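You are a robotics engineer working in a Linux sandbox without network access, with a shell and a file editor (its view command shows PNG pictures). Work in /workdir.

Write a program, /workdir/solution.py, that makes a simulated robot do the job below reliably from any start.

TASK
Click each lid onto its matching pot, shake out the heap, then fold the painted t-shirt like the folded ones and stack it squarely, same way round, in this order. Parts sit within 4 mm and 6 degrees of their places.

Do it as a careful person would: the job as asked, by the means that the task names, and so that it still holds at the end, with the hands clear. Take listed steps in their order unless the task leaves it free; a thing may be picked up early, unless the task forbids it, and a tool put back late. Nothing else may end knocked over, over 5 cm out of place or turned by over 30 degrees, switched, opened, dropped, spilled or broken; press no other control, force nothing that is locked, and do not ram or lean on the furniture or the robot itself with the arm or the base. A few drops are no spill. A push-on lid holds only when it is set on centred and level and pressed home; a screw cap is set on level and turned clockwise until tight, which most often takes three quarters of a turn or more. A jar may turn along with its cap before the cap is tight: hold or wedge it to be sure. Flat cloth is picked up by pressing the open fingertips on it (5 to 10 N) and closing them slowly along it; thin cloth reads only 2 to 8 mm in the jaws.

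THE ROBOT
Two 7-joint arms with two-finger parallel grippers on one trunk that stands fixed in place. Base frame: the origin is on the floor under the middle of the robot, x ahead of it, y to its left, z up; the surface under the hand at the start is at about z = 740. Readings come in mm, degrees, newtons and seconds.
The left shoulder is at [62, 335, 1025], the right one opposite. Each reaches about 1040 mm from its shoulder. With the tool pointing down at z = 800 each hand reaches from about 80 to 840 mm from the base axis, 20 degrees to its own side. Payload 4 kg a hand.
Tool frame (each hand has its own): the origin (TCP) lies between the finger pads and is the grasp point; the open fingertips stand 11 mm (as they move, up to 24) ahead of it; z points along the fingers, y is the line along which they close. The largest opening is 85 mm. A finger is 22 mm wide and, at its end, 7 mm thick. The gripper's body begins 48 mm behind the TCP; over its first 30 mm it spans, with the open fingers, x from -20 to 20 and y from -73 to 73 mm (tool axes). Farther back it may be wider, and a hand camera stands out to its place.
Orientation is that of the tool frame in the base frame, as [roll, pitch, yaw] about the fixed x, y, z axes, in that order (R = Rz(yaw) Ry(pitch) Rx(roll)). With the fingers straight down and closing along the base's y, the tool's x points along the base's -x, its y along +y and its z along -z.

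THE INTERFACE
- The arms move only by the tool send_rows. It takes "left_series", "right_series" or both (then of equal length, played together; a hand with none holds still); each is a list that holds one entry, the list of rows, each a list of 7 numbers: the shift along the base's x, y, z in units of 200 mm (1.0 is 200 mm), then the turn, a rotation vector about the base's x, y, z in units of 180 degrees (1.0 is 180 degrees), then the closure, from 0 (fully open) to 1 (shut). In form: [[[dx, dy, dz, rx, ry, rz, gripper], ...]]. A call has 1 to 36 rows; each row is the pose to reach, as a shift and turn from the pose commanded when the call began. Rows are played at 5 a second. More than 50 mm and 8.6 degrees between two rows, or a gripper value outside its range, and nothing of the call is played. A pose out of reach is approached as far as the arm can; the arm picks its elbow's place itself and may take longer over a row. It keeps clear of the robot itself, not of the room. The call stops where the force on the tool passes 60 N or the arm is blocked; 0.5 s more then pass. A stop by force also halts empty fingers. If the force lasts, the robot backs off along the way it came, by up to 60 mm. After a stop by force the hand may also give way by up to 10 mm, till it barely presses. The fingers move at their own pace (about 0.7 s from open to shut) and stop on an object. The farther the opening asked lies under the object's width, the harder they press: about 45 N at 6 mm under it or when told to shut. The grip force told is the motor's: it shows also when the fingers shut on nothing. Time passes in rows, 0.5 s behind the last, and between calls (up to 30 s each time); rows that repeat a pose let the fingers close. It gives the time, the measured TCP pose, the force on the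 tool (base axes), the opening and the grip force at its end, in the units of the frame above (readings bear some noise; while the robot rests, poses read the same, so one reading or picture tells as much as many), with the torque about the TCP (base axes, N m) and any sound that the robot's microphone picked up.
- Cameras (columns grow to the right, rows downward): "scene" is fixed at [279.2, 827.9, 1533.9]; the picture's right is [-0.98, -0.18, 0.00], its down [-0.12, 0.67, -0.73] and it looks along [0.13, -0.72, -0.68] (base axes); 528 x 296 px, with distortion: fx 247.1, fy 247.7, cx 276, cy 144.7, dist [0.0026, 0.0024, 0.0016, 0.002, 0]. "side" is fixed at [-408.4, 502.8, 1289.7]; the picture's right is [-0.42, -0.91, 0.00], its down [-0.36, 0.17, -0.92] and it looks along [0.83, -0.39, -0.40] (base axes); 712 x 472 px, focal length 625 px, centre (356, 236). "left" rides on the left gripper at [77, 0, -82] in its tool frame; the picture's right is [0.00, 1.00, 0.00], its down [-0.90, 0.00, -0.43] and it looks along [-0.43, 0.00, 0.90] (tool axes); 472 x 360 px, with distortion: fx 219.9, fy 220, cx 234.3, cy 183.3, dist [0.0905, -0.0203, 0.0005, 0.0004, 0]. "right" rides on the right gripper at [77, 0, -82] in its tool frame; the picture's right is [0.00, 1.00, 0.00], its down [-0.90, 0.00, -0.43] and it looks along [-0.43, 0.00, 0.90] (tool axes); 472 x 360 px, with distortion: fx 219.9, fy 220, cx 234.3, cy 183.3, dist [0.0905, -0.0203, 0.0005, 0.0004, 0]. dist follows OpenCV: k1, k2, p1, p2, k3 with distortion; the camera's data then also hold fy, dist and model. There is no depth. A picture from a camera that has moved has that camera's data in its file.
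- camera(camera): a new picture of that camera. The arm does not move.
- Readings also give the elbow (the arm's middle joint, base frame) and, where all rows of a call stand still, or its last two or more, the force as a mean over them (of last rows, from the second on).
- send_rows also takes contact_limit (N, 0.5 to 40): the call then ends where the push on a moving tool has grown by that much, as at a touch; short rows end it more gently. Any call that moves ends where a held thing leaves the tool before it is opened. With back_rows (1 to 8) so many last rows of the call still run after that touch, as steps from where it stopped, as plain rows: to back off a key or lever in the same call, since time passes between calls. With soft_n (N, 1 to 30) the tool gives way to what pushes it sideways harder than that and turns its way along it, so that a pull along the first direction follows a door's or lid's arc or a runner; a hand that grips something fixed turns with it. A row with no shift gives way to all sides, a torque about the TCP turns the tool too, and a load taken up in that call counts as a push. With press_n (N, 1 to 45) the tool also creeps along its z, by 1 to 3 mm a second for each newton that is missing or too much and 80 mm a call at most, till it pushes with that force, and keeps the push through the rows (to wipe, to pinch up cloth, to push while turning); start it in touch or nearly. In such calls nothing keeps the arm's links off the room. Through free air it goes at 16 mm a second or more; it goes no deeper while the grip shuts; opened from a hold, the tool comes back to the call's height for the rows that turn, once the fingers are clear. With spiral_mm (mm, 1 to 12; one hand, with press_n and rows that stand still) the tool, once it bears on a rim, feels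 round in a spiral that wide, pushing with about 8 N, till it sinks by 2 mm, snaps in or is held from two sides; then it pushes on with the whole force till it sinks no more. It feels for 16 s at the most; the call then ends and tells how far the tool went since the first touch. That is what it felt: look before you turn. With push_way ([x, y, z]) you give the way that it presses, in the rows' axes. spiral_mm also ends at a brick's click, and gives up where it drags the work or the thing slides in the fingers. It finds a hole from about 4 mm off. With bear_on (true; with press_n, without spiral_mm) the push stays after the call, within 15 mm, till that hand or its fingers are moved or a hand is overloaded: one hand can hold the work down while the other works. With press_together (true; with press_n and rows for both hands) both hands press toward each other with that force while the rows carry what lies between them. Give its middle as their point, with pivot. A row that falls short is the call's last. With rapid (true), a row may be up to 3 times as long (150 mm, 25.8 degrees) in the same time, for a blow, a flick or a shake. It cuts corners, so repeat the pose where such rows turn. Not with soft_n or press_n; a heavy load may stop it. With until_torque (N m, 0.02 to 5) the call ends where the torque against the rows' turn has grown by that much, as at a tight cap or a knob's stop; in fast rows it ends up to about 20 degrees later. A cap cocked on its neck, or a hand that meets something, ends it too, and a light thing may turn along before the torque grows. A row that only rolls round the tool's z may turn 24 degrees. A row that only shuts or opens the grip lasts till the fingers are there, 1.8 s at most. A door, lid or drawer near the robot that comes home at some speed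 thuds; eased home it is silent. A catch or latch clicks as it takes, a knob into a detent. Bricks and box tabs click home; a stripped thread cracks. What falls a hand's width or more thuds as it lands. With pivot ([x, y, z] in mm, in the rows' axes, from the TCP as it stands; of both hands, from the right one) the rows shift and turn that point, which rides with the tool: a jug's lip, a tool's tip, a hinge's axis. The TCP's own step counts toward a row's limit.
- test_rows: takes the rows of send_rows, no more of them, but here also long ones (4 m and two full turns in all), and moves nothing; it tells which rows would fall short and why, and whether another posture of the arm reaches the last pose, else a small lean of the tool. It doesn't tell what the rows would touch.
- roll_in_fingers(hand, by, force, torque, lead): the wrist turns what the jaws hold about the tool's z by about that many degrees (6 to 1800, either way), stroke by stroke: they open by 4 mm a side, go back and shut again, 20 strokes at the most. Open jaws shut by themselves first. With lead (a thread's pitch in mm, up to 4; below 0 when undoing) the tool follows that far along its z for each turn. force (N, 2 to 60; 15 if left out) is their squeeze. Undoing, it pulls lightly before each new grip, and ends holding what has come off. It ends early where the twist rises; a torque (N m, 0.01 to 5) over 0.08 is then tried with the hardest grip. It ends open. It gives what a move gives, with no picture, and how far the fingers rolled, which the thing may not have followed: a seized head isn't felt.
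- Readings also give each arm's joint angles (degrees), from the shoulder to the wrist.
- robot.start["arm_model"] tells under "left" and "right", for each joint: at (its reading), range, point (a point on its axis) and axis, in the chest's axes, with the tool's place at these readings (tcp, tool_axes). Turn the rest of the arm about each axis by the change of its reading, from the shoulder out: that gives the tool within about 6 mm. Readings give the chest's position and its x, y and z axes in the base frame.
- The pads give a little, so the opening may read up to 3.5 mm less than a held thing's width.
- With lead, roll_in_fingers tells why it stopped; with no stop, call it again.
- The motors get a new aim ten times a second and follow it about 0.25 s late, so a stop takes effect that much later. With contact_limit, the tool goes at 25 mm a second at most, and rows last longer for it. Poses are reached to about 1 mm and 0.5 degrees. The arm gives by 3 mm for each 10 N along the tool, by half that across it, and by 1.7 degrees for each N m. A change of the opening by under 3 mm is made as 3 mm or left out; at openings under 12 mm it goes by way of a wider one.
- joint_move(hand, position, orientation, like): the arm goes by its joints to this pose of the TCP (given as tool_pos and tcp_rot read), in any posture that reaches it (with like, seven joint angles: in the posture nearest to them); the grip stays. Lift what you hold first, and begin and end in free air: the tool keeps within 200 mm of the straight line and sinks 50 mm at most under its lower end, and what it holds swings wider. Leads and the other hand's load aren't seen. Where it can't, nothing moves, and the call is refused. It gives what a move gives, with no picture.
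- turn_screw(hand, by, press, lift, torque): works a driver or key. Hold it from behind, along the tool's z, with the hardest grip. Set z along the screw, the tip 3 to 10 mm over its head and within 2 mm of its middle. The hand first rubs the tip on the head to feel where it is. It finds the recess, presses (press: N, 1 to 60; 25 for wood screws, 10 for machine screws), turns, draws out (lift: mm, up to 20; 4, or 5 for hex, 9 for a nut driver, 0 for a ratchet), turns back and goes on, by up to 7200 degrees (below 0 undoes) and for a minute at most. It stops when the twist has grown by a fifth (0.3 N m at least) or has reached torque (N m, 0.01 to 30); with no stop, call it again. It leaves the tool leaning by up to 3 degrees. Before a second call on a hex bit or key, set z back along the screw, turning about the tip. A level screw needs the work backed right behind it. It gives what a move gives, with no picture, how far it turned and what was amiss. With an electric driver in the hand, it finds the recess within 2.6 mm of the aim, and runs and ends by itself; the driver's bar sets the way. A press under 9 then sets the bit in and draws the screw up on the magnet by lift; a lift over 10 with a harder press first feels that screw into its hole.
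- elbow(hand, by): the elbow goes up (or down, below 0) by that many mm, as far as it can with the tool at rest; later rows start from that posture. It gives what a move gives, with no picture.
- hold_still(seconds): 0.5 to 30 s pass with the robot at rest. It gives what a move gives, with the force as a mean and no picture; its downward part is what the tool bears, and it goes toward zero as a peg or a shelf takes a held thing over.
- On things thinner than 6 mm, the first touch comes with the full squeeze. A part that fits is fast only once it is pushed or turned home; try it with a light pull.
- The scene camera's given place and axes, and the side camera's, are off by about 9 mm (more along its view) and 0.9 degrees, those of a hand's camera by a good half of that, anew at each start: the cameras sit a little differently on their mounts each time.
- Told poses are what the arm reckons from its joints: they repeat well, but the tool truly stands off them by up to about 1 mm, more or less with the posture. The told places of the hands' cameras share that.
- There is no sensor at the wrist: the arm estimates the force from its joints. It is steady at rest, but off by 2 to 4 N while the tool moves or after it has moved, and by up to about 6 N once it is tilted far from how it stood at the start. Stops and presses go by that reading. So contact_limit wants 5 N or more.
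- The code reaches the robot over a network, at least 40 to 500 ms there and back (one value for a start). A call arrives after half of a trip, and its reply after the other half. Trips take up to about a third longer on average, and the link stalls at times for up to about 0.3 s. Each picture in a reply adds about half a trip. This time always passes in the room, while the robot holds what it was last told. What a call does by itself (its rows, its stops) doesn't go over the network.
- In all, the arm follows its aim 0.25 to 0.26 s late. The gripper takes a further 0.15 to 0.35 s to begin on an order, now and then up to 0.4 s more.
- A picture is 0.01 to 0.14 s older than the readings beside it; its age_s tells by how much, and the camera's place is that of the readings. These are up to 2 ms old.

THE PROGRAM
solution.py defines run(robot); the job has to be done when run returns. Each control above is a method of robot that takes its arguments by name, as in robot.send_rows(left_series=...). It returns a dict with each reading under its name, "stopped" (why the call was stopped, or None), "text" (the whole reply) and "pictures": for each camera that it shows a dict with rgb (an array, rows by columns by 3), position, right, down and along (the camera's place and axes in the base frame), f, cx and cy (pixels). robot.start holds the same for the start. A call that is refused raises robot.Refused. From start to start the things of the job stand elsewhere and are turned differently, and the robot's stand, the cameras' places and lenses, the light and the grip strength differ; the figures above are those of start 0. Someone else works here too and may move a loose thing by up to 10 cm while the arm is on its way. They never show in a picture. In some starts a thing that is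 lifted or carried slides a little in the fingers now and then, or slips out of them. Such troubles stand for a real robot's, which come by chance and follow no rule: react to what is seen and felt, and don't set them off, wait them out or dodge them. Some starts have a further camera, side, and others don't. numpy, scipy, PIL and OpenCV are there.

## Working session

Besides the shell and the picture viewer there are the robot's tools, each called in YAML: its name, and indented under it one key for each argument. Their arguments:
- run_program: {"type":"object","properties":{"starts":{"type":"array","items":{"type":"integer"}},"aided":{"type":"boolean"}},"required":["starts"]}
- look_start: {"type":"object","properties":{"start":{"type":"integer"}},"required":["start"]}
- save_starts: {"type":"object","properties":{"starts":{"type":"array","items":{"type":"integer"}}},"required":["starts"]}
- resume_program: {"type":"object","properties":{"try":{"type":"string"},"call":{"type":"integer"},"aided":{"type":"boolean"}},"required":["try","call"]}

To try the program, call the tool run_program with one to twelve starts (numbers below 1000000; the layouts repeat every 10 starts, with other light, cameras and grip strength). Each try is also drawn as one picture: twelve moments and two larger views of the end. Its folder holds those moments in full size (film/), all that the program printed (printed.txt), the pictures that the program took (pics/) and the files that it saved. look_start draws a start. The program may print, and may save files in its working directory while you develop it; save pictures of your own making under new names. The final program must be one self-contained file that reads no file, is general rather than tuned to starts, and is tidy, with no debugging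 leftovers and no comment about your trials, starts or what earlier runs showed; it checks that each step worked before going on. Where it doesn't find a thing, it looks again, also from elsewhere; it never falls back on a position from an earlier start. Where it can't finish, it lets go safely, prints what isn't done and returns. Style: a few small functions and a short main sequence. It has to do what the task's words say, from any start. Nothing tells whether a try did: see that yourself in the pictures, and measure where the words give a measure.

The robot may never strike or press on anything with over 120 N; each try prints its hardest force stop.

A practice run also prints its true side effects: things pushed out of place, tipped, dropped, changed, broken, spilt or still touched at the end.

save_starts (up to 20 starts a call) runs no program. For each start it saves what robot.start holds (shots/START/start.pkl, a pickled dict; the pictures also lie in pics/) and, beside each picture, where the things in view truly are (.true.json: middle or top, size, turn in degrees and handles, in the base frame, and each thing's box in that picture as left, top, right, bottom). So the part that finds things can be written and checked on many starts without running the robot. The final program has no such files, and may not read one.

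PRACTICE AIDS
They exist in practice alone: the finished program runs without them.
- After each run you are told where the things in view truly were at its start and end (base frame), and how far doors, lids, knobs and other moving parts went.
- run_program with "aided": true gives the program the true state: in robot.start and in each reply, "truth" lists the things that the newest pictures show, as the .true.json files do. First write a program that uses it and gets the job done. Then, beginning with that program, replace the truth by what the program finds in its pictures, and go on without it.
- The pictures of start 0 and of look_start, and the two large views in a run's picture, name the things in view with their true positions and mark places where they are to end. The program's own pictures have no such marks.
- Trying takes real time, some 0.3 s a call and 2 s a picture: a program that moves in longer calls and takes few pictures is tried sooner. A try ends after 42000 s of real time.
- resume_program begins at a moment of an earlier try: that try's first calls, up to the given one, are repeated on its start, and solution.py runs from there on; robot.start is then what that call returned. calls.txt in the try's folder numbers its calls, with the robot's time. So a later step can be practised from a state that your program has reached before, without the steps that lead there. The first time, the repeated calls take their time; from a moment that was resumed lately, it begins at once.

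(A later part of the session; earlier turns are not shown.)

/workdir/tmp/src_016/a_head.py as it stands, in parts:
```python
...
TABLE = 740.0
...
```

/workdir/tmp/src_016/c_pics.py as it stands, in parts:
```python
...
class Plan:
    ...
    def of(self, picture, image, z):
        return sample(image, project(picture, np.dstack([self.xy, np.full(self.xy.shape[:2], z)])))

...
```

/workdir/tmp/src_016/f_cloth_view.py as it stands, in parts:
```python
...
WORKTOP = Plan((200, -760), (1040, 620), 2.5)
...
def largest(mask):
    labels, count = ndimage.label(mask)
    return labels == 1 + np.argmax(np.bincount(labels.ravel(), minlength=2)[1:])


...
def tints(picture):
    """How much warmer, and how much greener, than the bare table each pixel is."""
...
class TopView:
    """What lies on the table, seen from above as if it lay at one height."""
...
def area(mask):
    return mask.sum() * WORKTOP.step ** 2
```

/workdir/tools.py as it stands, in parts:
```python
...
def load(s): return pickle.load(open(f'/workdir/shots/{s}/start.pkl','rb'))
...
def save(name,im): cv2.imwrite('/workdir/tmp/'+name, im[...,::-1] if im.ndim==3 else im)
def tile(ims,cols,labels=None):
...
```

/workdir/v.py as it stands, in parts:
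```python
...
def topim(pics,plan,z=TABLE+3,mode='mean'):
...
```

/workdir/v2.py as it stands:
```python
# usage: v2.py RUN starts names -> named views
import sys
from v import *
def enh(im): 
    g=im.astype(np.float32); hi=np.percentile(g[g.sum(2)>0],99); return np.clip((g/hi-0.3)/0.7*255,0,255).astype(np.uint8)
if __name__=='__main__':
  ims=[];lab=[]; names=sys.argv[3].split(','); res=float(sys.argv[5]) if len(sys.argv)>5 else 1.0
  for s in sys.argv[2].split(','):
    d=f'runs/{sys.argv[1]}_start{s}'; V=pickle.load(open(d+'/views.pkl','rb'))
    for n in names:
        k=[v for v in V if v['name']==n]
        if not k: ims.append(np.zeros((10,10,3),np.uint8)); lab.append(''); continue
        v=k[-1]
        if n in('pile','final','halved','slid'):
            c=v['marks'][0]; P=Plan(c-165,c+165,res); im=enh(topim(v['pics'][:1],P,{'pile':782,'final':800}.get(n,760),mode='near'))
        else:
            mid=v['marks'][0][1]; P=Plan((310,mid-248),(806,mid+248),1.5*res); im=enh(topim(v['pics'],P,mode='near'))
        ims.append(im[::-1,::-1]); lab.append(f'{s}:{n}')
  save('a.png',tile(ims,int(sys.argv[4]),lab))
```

run_program:
  starts: [53]
  aided: true

```text
start 53: the program ran to its end; ended at 195 s after 67 calls; force stops 0; side effects: none; picture: runs/018_start53/film.png
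truly, at the start (base frame, mm): fabric paint set middle [382.0, 341.0, 766.0], turned 108.0 degrees; red pot lid middle [439.0, 431.0, 752.0], turned -177.0 degrees; blue pot lid middle [509.0, 488.0, 752.0], turned -63.0 degrees; yellow pot lid middle [324.0, 489.0, 752.0], turned 38.0 degrees; painted t-shirt middle [796.0, -524.0, 772.0], its own corners (two of the hem, then the upper outer ends) [[796.0, -444.0, 741.0], [800.0, -517.0, 741.0], [695.0, -567.0, 741.0], [876.0, -473.0, 741.0]], the middle of its top edge [769.0, -606.0, 745.0], 21% lying open; paint set board middle [430.0, 428.0, 743.0], turned -83.0 degrees
truly, at the end (base frame, mm): fabric paint set middle [382.0, 341.0, 766.0], turned 108.0 degrees; red pot lid middle [439.0, 431.0, 752.0], turned -177.0 degrees; blue pot lid middle [509.0, 488.0, 752.0], turned -63.0 degrees; yellow pot lid middle [324.0, 489.0, 752.0], turned 38.0 degrees; painted t-shirt middle [796.0, -524.0, 772.0], its own corners (two of the hem, then the upper outer ends) [[796.0, -444.0, 741.0], [800.0, -517.0, 741.0], [695.0, -567.0, 741.0], [876.0, -473.0, 741.0]], the middle of its top edge [769.0, -606.0, 745.0], 21% lying open; folded t-shirt middle [464.0, -335.0, 771.0], turned -96.0 degrees; folded t-shirt middle [471.0, -340.0, 750.0], turned -97.0 degrees; paint set board middle [430.0, 428.0, 743.0], turned -83.0 degrees
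[298, 302, 1371], [8, 35, -36, 118, 34, 37, -68]), ([719, 112, 830], [306, -52, 1223], [49, 62, 15, 58, 22, 36, -60])]
    t: 82.0 | left_tool_pos: [365.2, 119.7, 813.4] | left_tcp_rot: [179.9, -0.1, 0.0] | left_force: [-0.6, 1.4, -0.9] | left_moment: [-0.29, -0.02, 0.09] | left_finger_gap: 36.4 | left_gripper_force: 0.1 | left_joint angles: [8.4, 35.2, -36.5, 118.3, 34.5, 37.2, -68.2] | left_elb
left away FAIL [([365, 159, 863], [253, 348, 1398], [-3, 28, -44, 119, 28, 44, -58]), ([717, 170, 769], [312, -16, 1146], [52, 73, 16, 44, 21, 41, -64])]
    t: 85.5 | left_tool_pos: [364.9, 159.4, 863.4] | left_tcp_rot: [180.0, -0.2, 0.0] | left_force: [-1.9, 1.3, -0.4] | left_moment: [-0.23, -0.25, -0.03] | left_finger_gap: 36.4 | left_gripper_force: 0.0 | left_joint angles: [-3.4, 28.0, -43.8, 119.0, 28.3, 43.5, -58.1] | left_e
== 30 35 20 0
down ok [([366, 108, 770], [310, 226, 1347], [24, 41, -33, 133, 96, 36, -141]), ([723, 118, 769], [357, -64, 1159], [43, 71, 8, 40, 12, 50, -47])]
swing ok [([366, -79, 917], [270, 193, 1363], [35, 37, -46, 96, 53, 62, -102]), ([722, -68, 916], [326, -192, 1320], [28, 45, 4, 68, 11, 44, -32])]
== 100 0 20 0
down ok [([367, 179, 769], [171, 81, 1346], [68, 40, 44, 142, 61, -18, -96]), ([719, 188, 769], [321, -17, 1131], [51, 75, 12, 37, 25, 45, -65])]
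swing ok [([366, -8, 916], [180, 215, 1411], [46, 24, -17, 107, 32, 46, -82]), ([718, 1, 915], [293, -137, 1317], [41, 46, 10, 75, 27, 30, -55])]
left away FAIL [([367, 161, 904], [133, 310, 1439], [20, 11, -21, 130, 32, 30, -67]), ([718, 170, 770], [317, -21, 1149], [51, 73, 13, 44, 24, 41, -65])]
    t: 144.3 | left_tool_pos: [366.8, 160.7, 904.3] | left_tcp_rot: [179.9, -18.1, 0.0] | left_force: [-0.8, 2.5, -0.9] | left_moment: [-0.35, -0.17, -0.25] | left_finger_gap: 36.4 | left_gripper_force: 0.1 | left_joint angles: [20.0, 10.6, -21.1, 130.2, 32.4, 29.7, -67.3] | left
== 140 35 20 -25
down ok [([368, 218, 770], [242, 194, 1379], [38, 32, 17, 142, 32, -7, -56]), ([721, 226, 770], [360, -59, 1141], [43, 74, -2, 37, 20, 37, -30])]
swing ok [([369, 32, 917], [182, 330, 1428], [3, 17, -40, 128, 6, 12, -44]), ([720, 38, 916], [338, -203, 1314], [26, 47, -9, 71, 18, 30, -18])]
== 140 0 10 -15
down ok [([371, 218, 769], [259, 232, 1382], [28, 32, 6, 138, 23, 1, -46]), ([721, 226, 768], [365, -62, 1136], [42, 75, -6, 36, 25, 39, -32])]
swing ok [([371, 32, 915], [171, 286, 1428], [24, 17, -19, 119, 2, 28, -43]), ([721, 39, 916], [346, -214, 1310], [23, 48, -14, 70, 26, 32, -23])]
```

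```bash
cd /workdir; cut -c1-420 runs/018_start53/printed.txt | head -24
```

```text
== 100 35 20 0
down ok [([366, 178, 770], [189, 111, 1360], [61, 37, 34, 142, 46, -13, -81]), ([719, 188, 769], [312, -9, 1127], [53, 76, 18, 37, 16, 44, -61])]
swing ok [([366, -9, 917], [157, 202, 1414], [55, 22, -4, 108, 25, 43, -76]), ([718, 1, 916], [285, -125, 1316], [43, 46, 16, 75, 19, 30, -49])]
left away FAIL [([366, 160, 878], [140, 275, 1434], [38, 13, -1, 133, 32, 22, -68]), ([719, 170, 769], [307, -11, 1144], [53, 73, 20, 43, 16, 40, -61])]
    t: 37.7 | left_tool_pos: [365.9, 159.6, 877.9] | left_tcp_rot: [-179.9, -18.1, 0.0] | left_force: [-0.4, 2.3, -1.0] | left_moment: [-0.21, -0.06, -0.09] | left_finger_gap: 36.4 | left_gripper_force: 0.1 | left_joint angles: [37.9, 13.4, -1.2, 133.1, 32.0, 22.4, -67.7] | left_
== 100 35 20 -25
down ok [([366, 179, 770], [198, 123, 1365], [58, 36, 30, 142, 37, -12, -72]), ([719, 188, 771], [313, -11, 1132], [52, 75, 16, 38, 19, 44, -62])]
swing ok [([366, -8, 916], [170, 285, 1428], [25, 17, -24, 127, 20, 7, -64]), ([718, 2, 916], [286, -127, 1316], [43, 46, 15, 75, 21, 30, -51])]
left away FAIL [([367, 160, 892], [118, 271, 1437], [49, 11, 12, 132, 22, 24, -57]), ([720, 169, 772], [311, -16, 1149], [52, 73, 18, 44, 18, 40, -62])]
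    t: 61.5 | left_tool_pos: [366.9, 160.3, 891.6] | left_tcp_rot: [-179.8, -18.1, -0.1] | left_force: [-1.8, 1.5, -1.4] | left_moment: [-0.24, -0.23, -0.21] | left_finger_gap: 36.0 | left_gripper_force: 0.1 | left_joint angles: [49.3, 11.2, 12.2, 132.2, 21.9, 24.1, -56.6] | left
== 100 35 0 0
down ok [([365, 179, 768], [273, 230, 1374], [26, 34, 0, 126, -1, 19, -26]), ([718, 189, 770], [316, -12, 1128], [52, 76, 15, 37, 21, 45, -63])]
swing FAIL [([365, 120, 813], [298, 302, 1371], [8, 35, -36, 118, 34, 37, -68]), ([719, 112, 830], [306, -52, 1223], [49, 62, 15, 58, 22, 36, -60])]
    t: 82.0 | left_tool_pos: [365.2, 119.7, 813.4] | left_tcp_rot: [179.9, -0.1, 0.0] | left_force: [-0.6, 1.4, -0.9] | left_moment: [-0.29, -0.02, 0.09] | left_finger_gap: 36.4 | left_gripper_force: 0.1 | left_joint angles: [8.4, 35.2, -36.5, 118.3, 34.5, 37.2, -68.2] | left_elb
left away FAIL [([365, 159, 863], [253, 348, 1398], [-3, 28, -44, 119, 28, 44, -58]), ([717, 170, 769], [312, -16, 1146], [52, 73, 16, 44, 21, 41, -64])]
    t: 85.5 | left_tool_pos: [364.9, 159.4, 863.4] | left_tcp_rot: [180.0, -0.2, 0.0] | left_force: [-1.9, 1.3, -0.4] | left_moment: [-0.23, -0.25, -0.03] | left_finger_gap: 36.4 | left_gripper_force: 0.0 | left_joint angles: [-3.4, 28.0, -43.8, 119.0, 28.3, 43.5, -58.1] | left_e
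== 30 35 20 0
down ok [([366, 108, 770], [310, 226, 1347], [24, 41, -33, 133, 96, 36, -141]), ([723, 118, 769], [357, -64, 1159], [43, 71, 8, 40, 12, 50, -47])]
swing ok [([366, -79, 917], [270, 193, 1363], [35, 37, -46, 96, 53, 62, -102]), ([722, -68, 916], [326, -192, 1320], [28, 45, 4, 68, 11, 44, -32])]
== 100 0 20 0
down ok [([367, 179, 769], [171, 81, 1346], [68, 40, 44, 142, 61, -18, -96]), ([719, 188, 769], [321, -17, 1131], [51, 75, 12, 37, 25, 45, -65])]
swing ok [([366, -8, 916], [180, 215, 1411], [46, 24, -17, 107, 32, 46, -82]), ([718, 1, 915], [293, -137, 1317], [41, 46, 10, 75, 27, 30, -55])]
left away FAIL [([367, 161, 904], [133, 310, 1439], [20, 11, -21, 130, 32, 30, -67]), ([718, 170, 770], [317, -21, 1149], [51, 73, 13, 44, 24, 41, -65])]
    t: 144.3 | left_tool_pos: [366.8, 160.7, 904.3] | left_tcp_rot: [179.9, -18.1, 0.0] | left_force: [-0.8, 2.5, -0.9] | left_moment: [-0.35, -0.17, -0.25] | left_finger_gap: 36.4 | left_gripper_force: 0.1 | left_joint angles: [20.0, 10.6, -21.1, 130.2, 32.4, 29.7, -67.3] | left
```

```bash
cd /workdir; cat src/e_lids.py; grep -n -B14 -A6 'arm was blocked' runs/016_start58/log.txt | cut -c1-330
```

```text
# ---------------------------------------------------------------- capping the pots

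AROUND = ((-80, (-10, -25)), (0, (-20, 0)), (80, (-10, 25)), (130, (-10, 0)))
SEAT_HEIGHT, LID_GAP, LID_GRIP = 6.0, 56.0, 28.0


def find_paints(arms):
    """The middle of the coloured discs, searched for from several places."""
    for target in ((470, 450), (700, 450), (470, 150), (750, 100)):
        picture = arms.look(LEFT, np.array([*target, TABLE]), 450)
        discs = [spot_disc([picture], colour, is_lid) for colour in PAINTS for is_lid in (True, False)]
        places = [disc.centre for disc in discs if disc]
        if len(places) >= 3:
            return picture, (np.min(places, 0) + np.max(places, 0)) / 2
    raise Trouble("the paint set is not to be seen")


def survey_paints(arms):
    """Find lids and pots from all round, and from them how the hands' cameras sit on their mounts."""
    first, middle = find_paints(arms)
    pictures = [first] + [arms.look(LEFT, middle, 300, yaw, lean) for yaw, lean in AROUND]
    arms.park(LEFT)
    pictures += [arms.look(RIGHT, middle, 400, yaw, lean) for yaw, lean in ((10, (10, 35)), (80, (5, 35)))]
    arms.park(RIGHT)
    lids = {colour: spot_disc(pictures, colour, True) for colour in PAINTS}
    pots = {colour: spot_disc(pictures, colour, False, lids[colour]) for colour in PAINTS}
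    if not all([*lids.values(), *pots.values()]):
        raise Trouble("a lid or a pot is not to be seen")
    for _ in range(2):
        mounts = fit_discs(pictures, [*lids.values()], [*pots.values()], calibrate=True)
        if mounts is None:
            raise Trouble("a lid or a pot is not seen from two sides")
        pictures = [remounted(picture, mounts[picture["hand"]]) for picture in pictures]
        arms.mounts = {hand: arms.mounts[hand] + mounts[hand] for hand in HANDS}
    return lids, pots


def tool_over(disc, hold, height, gap):
    """The pose whose fingertips, shut on a lid with the hold's yaw and pitch, have its top at this height over the disc."""
    yaw, pitch = hold
    rotation = tilt(disc.lean) * Rotation.from_euler("yxz", [pitch, 180, yaw], degrees=True)
    middle = disc.centre - (height - LID_HEIGHT / 2) * pointing(disc.lean)
    return pose_of(middle - rotation.apply([0, 0, tip_ahead(2 * LID_RADIUS) - 3.5 + 9 * heading(abs(pitch))[1]]), rotation, gap)


def best_hold(lid, pot, others):
    """How to turn the hand on the lid so that it reaches both places and has room for its fingers."""
    def cost(hold):
        yaw, pitch = hold
        ends = [tool_over(lid, hold, 0, LID_GAP), tool_over(pot, hold, SEAT_HEIGHT, LID_GAP)]
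        across = heading(yaw + 90)
        room = min(np.linalg.norm(lid.centre[:2] + side * across - other.centre[:2]) for side in (-45, 45) for other in [pot, *others])
        return (abs(pitch) + 0.03 * abs(yaw) + 0.4 * abs(across @ lid.lean) + max(0, 60 - room)
                + 3 * sum(abs(overreach(LEFT, end[:3], end[4:6])) for end in ends))

    return min(((yaw, pitch) for yaw in range(-110, 111, 10) for pitch in range(-30, 31, 5)), key=cost)


def still_there(picture, disc, within=2.5):
    eye, body = picture["position"], disc.centre + disc.is_lid * LID_HEIGHT / 2 * pointing(disc.lean)
    misses = [np.linalg.norm(np.cross(body - eye, ray)) for _, ray, _ in round_patches(picture, disc.colour)]
    edge = disc_outline(picture, disc)
    if edge is not None:
        misses.append(np.linalg.norm(np.cross(disc.centre - eye, unit(rays_of(picture, edge).mean(0)))))
    return min(misses, default=np.inf) < within


def measure(pictures, disc):
    """Make the disc's place exact, or mark a lid as upturned; returns whether the pictures allow either."""
    disc.upturned = disc.is_lid and disc.centre[2] < TABLE + 30 and looks_hollow(pictures[:3], disc)
    return disc.upturned or fit_discs(pictures, [disc], []) is not None


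def locate(arms, old, other=None):
    """Measure a lid or a pot anew from close by; if it has gone, search round its old place, passing over the other."""
    place = old.centre
    for attempt in range(4):
        pictures = [arms.look(LEFT, place, 220, yaw, lean, TABLE + 160) for yaw, lean in ((-60, (-12, -20)), (0, (-25, 0)), (60, (-12, 20)))]
        if attempt:
            pictures += [arms.look(LEFT, place, 380, yaw, lean) for yaw, lean in AROUND[:3]]
        disc = Disc(old.colour, old.is_lid, old.centre, old.lean)
        if sum(still_there(picture, old, 4.0) for picture in pictures) >= 2 and measure(pictures, disc):
            note("stayed", disc.colour, disc.is_lid, attempt, disc.upturned, disc.centre.round(1), (disc.centre - old.centre).round(1), disc.lean.round(1))
            return disc
        disc = spot_disc(pictures, old.colour, old.is_lid, other)
        if disc and np.linalg.norm(disc.centre[:2] - place[:2]) > 45:
            place = disc.centre
        elif disc and measure(pictures, disc):
            note("found", disc.colour, disc.is_lid, attempt, disc.upturned, disc.centre.round(1), (disc.centre - old.centre).round(1), disc.lean.round(1))
            return disc
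    raise Trouble(f"the {old.colour} {'lid' if old.is_lid else 'pot'} is not to be found")


def hover_over(arms, disc, hover, other=None):
    """Go to the pose `hover(disc)` and see that the disc still lies there; returns it as last measured."""
    moved = True
    for _ in range(4):
        arms.travel({LEFT: hover(disc)}, TABLE + 120)
        if not moved or still_there(arms.picture(LEFT), disc):
            return disc
        old, disc = disc, locate(arms, disc, other)
        moved = np.linalg.norm(disc.centre - old.centre) > 2.5
    raise Trouble(f"the {disc.colour} things do not lie still")


def check_lid_held(arms, hand=LEFT):
    if abs(arms.gap(hand) - 2 * LID_RADIUS) > 3.5:
        raise Trouble("the lid is not in the fingers")


def grasp_lid(arms, hand, lid, hold):
    down = tool_over(lid, hold, 0, LID_GAP)
    arms.move({hand: [tool_over(lid, hold, 12, LID_GAP), down, down, but(down, gap=LID_GRIP)]}, step=[20, 6, 6, 6])
    note("grasp", hand, hold, arms.gap(hand), arms.readings[hand + "_force"], arms.readings[hand + "_elbow"])
    check_lid_held(arms, hand)


def release_lid(arms, hand, disc, hold):
    arms.move({hand: [but(arms.at(hand), gap=LID_GAP)] * 2 + [tool_over(disc, hold, 50, LID_GAP)]}, step=25)


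def pick_lid(arms, lid, pot, others):
    """Take the lid by its side; returns how the hand is turned on it."""
    lid = hover_over(arms, lid, lambda disc: tool_over(disc, best_hold(disc, pot, others), 50, LID_GAP), pot)
    hold = best_hold(lid, pot, others)
    grasp_lid(arms, LEFT, lid, hold)
    arms.move({LEFT: tool_over(lid, hold, 40, LID_GRIP)}, step=20)
    check_lid_held(arms)
    return hold


def turn_over(arms, colour, hold):
    """Pass an upturned lid to the right hand, which lays it down the right way up; returns it as it lies there."""
    given, taken = (Disc(colour, True, (560, 150 + side * LID_HEIGHT / 2, TABLE + 190), (0, -90 * side)) for side in (1, -1))
    laid, offer, crosswise = Disc(colour, True, (520, 70, TABLE + LID_HEIGHT + 1)), (15, hold[1]), (75, 0)
    arms.travel({LEFT: tool_over(given, offer, 0, LID_GRIP), RIGHT: pose([520, -120, TABLE + 240], 45, (0, 45), LID_GAP)})
    arms.travel({RIGHT: tool_over(taken, crosswise, 70, LID_GAP)})
    grasp_lid(arms, RIGHT, taken, crosswise)
    snap(arms)
    release_lid(arms, LEFT, given, offer)
    arms.park(LEFT)
    arms.travel({RIGHT: tool_over(laid, crosswise, 15, LID_GRIP)})
    arms.move({RIGHT: tool_over(laid, crosswise, 0, LID_GRIP)}, step=6)
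    release_lid(arms, RIGHT, laid, crosswise)
    arms.park(RIGHT)
    return laid


def put_lid(arms, pot, hold):
    """Set the lid on the pot, centred and level, and let go of it; returns the pot as last measured."""
    pot = hover_over(arms, pot, lambda disc: but(tool_over(disc, hold, 50, LID_GRIP), by=(*(-45 * heading(hold[0])), 0)))
    arms.move({LEFT: [tool_over(pot, hold, 40, LID_GRIP)] + [tool_over(pot, hold, 19, LID_GRIP)] * 2}, step=15)
    check_lid_held(arms)
    arms.play({LEFT: [arms.at(LEFT)] * 7}, press_n=10, push_way=pointing(pot.lean).tolist())
    note("set", np.round(arms.at(LEFT)[:3] - tool_over(pot, hold, 0, LID_GRIP)[:3], 1), arms.readings["left_force"], arms.heard)
    release_lid(arms, LEFT, pot, hold)
    return pot


def snapped(arms):
    return any("snap" in sound or "click" in sound for sound in arms.heard)


def press_lid(arms, lid):
    """Press on the lid's middle with the shut fingertips, harder and harder, until it snaps."""
    axis, yaw = pointing(lid.lean), arms.at(LEFT)[3]
    lean = reachable_lean(LEFT, lid.centre + [0, 0, tip_ahead(0)], lid.lean)
    above, near = (pose(lid.centre - clear * axis - tip_ahead(0) * pointing(lean), yaw, lean, 0) for clear in (40, 5))
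    arms.travel({LEFT: above}, TABLE + 120)
    arms.move({LEFT: [above, near]}, step=15)
    for force in (18, 30, 45):
        if not snapped(arms):
            arms.play({LEFT: [arms.at(LEFT)] * 8}, press_n=force, push_way=axis.tolist())
            note("press", force, np.round(arms.at(LEFT)[:3] - near[:3], 1), arms.readings["left_force"], arms.heard)
    for _ in range(3):
        if not snapped(arms) and np.linalg.norm(arms.readings["left_force"]) < 53:
            arms.play({LEFT: [but(arms.at(LEFT), by=2.0 * axis)] * 3})
            note("deeper", np.round(arms.at(LEFT)[:3] - near[:3], 1), arms.readings["left_force"], arms.heard)
    arms.move({LEFT: above}, step=15)
    arms.move({LEFT: but(above, gap=OPEN, by=(0, 0, 30))})


def sits_on(lid, pot):
    offset, axis = lid.centre - pot.centre, pointing(pot.lean)
    note("sits", offset.round(1), (lid.lean - pot.lean).round(1))
    return np.linalg.norm(np.cross(offset, axis)) < 4 and 0 < -offset @ axis < 14 and np.hypot(*lid.lean - pot.lean) < 12


def cap_pot(arms, lid, pot, others):
    """Returns the lid as it sits on the pot."""
    pot = locate(arms, pot)
    lid = locate(arms, lid, pot)
    for _ in range(6):
        arms.heard.clear()
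        try:
            hold = pick_lid(arms, lid, pot, others)
            if lid.upturned or flip_once(lid):
                lid = turn_over(arms, lid.colour, hold)
            else:
                pot = put_lid(arms, pot, hold)
                lid = Disc(lid.colour, True, pot.centre - SEAT_HEIGHT * pointing(pot.lean), pot.lean)
        except Trouble as trouble:
            note("trouble", trouble)
            arms.move({hand: but(arms.at(hand), gap=LID_GAP) for hand in HANDS})
            arms.park(RIGHT)
        lid = locate(arms, lid, pot)
        if sits_on(lid, pot) and not snapped(arms):
            press_lid(arms, lid)
            lid = locate(arms, lid, pot)
        if sits_on(lid, pot) and snapped(arms):
            return lid
    raise Trouble(f"the {lid.colour} lid does not click on")


def cap_pots(arms, lids, pots):
    for colour in PAINTS:
        others = [discs[other] for discs in (lids, pots) for other in PAINTS if other != colour]
        lids[colour] = cap_pot(arms, lids[colour], pots[colour], others)
    arms.park(LEFT)


17-stayed red False 0 False [547.5 513.7 790.2] [ 0.2 -0.1  0. ] [-0.1  4.3]
18-elbow left -172 [363.0, 161.9, 1264.0] [555.0, 438.0, 906.0, 60.0, -12.0, 20.0, 85.0] [30.5, 54.6, 65.1, 78.1, -25.6, 76.9, -30.3]
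19-raised [340.0, 299.2, 1337.2] 72.2
20-elbow left 56 [280.8, 634.0, 1214.0] [494.0, 722.0, 877.0, -60.0, -8.0, -17.0, 85.0] [-53.0, 63.7, -27.8, 38.6, 16.1, 97.8, 96.0]
21-elbow left -57 [408.0, 457.9, 1223.9] [518.0, 652.0, 894.0, 0.0, -25.0, -0.0, 85.0] [-19.3, 61.4, 31.3, 42.1, -11.4, 100.9, 40.1]
22-hollow? red [0.94 0.95 0.97]
23-stayed red True 0 False [495.  652.6 757.2] [ 0.  -0.1  0.9] [  0.1 -17.3]
24-elbow left -183 [392.1, 234.0, 1265.1] [502.0, 576.0, 872.0, 60.0, -12.0, 20.0, 85.0] [17.6, 54.5, 64.0, 87.6, -26.6, 63.1, -15.1]
25-raised [336.0, 364.2, 1340.8] 86.2
26-grasp left (-90, 0) 38.3 [1.4, -0.6, 2.6] [194.9, 706.8, 1154.1]
27-elbow left 170 [192.9, 702.9, 1168.0] [495.0, 669.0, 807.0, -90.0, 0.0, -18.0, 28.0] [-69.1, 71.0, -65.1, 65.1, 44.2, 81.1, 105.1]
28-raised [278.1, 599.1, 1264.1] 97.4
29-elbow right -3 [55.9, -339.0, 1445.0] [420.0, -300.0, 1119.0, -0.0, 10.0, 0.0, 85.0] [26.3, -1.4, 20.7, 95.1, 1.4, 76.3, -6.0]
30-elbow right 29 [271.1, -308.0, 1387.9] [520.0, -120.0, 980.0, 45.0, 0.0, 45.0, 56.0] [7.6, 30.0, 13.0, 98.0, -56.4, 69.9, 78.1]
31:TROUBLE a hand did not get where it was sent: stopped in row 6 (right hand): the arm was blocked; the commanded pose is now the measured one 9.11813818495628 {'right': array([560.        ,  60.89710153, 930.        ,  75.        ,
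32-         0.        ,  90.        ,  56.        ])}
33:trouble a hand did not get where it was sent: stopped in row 6 (right hand): the arm was blocked; the commanded pose is now the measured one 9.11813818495628 {'right': array([560.        ,  60.89710153, 930.        ,  75.        ,
34-         0.        ,  90.        ,  56.        ])}
35-elbow right -155 [438.0, -430.2, 1181.0] [555.0, 56.0, 936.0, 74.0, -1.0, 87.0, 56.0] [-13.8, 68.8, -38.5, 92.2, -73.5, 54.9, 134.5]
36-raised [428.8, -328.2, 1228.1] 105.5
37-elbow left 81 [396.0, 516.1, 1196.0] [560.0, 169.0, 930.0, 15.0, 0.0, -90.0, 56.0] [-28.1, 66.2, -19.2, 88.6, -64.2, 84.2, 44.3]
38-elbow left 13 [310.9, 602.0, 1225.1] [495.0, 723.0, 878.0, -60.0, -8.0, -17.0, 85.0] [-46.4, 61.7, -3.9, 38.3, -2.9, 97.8, 104.3]
39-elbow left -48 [403.1, 463.1, 1228.9] [517.0, 652.0, 894.0, 0.0, -25.0, 0.0, 85.0] [-20.2, 60.5, 27.1, 42.8, -7.9, 100.1, 38.2]
```

```bash
cd /workdir; cat > vs.py <<'EOF'
import sys
from v import *
from v2 import enh
ims=[];lab=[]
for s in sys.argv[2].split(','):
    V=pickle.load(open(f'runs/{sys.argv[1]}_start{s}/views.pkl','rb'))
    v=[v for v in V if v['name']=='final'][-1]; place=v['marks'][0]
    around=np.linalg.norm(WORKTOP.xy-place,axis=2)<190
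    for p in v['pics']:
        tv=TopView([p],TABLE+40); sky=largest(tv.sky&around)
        w=WORKTOP.of(p,tints(p)[0],TABLE+40)
        im=enh(topim([p],WORKTOP,TABLE+40)); im[sky^(cv2.erode(np.uint8(sky),np.ones((3,3)))>0)]=(255,0,0)
        i,j=np.argwhere(around).min(0); k,l=np.argwhere(around).max(0)
        ww=np.uint8(np.clip(np.nan_to_num(-w)*255,0,255)); 
        ims.append(cv2.resize(np.hstack([im[i:k,j:l],np.dstack([ww]*3)[i:k,j:l]])[::-1,::-1],None,fx=1.5,fy=1.5)); lab.append(s)
        print(s,area(sky),np.nanpercentile(w[sky],[10,50,90]).round(2))
save('a.png',tile(ims,4,lab))
EOF
python vs.py 016 54,53,55,60
```

```text
54 1562.5 [-0.43 -0.41 -0.35]
54 1606.25 [-0.43 -0.41 -0.36]
53 3256.25 [-0.43 -0.41 -0.25]
53 3193.75 [-0.44 -0.4  -0.24]
55 3018.75 [-0.43 -0.41 -0.26]
55 3031.25 [-0.43 -0.4  -0.25]
60 3437.5 [-0.45 -0.42 -0.27]
60 3375.0 [-0.46 -0.42 -0.28]
```

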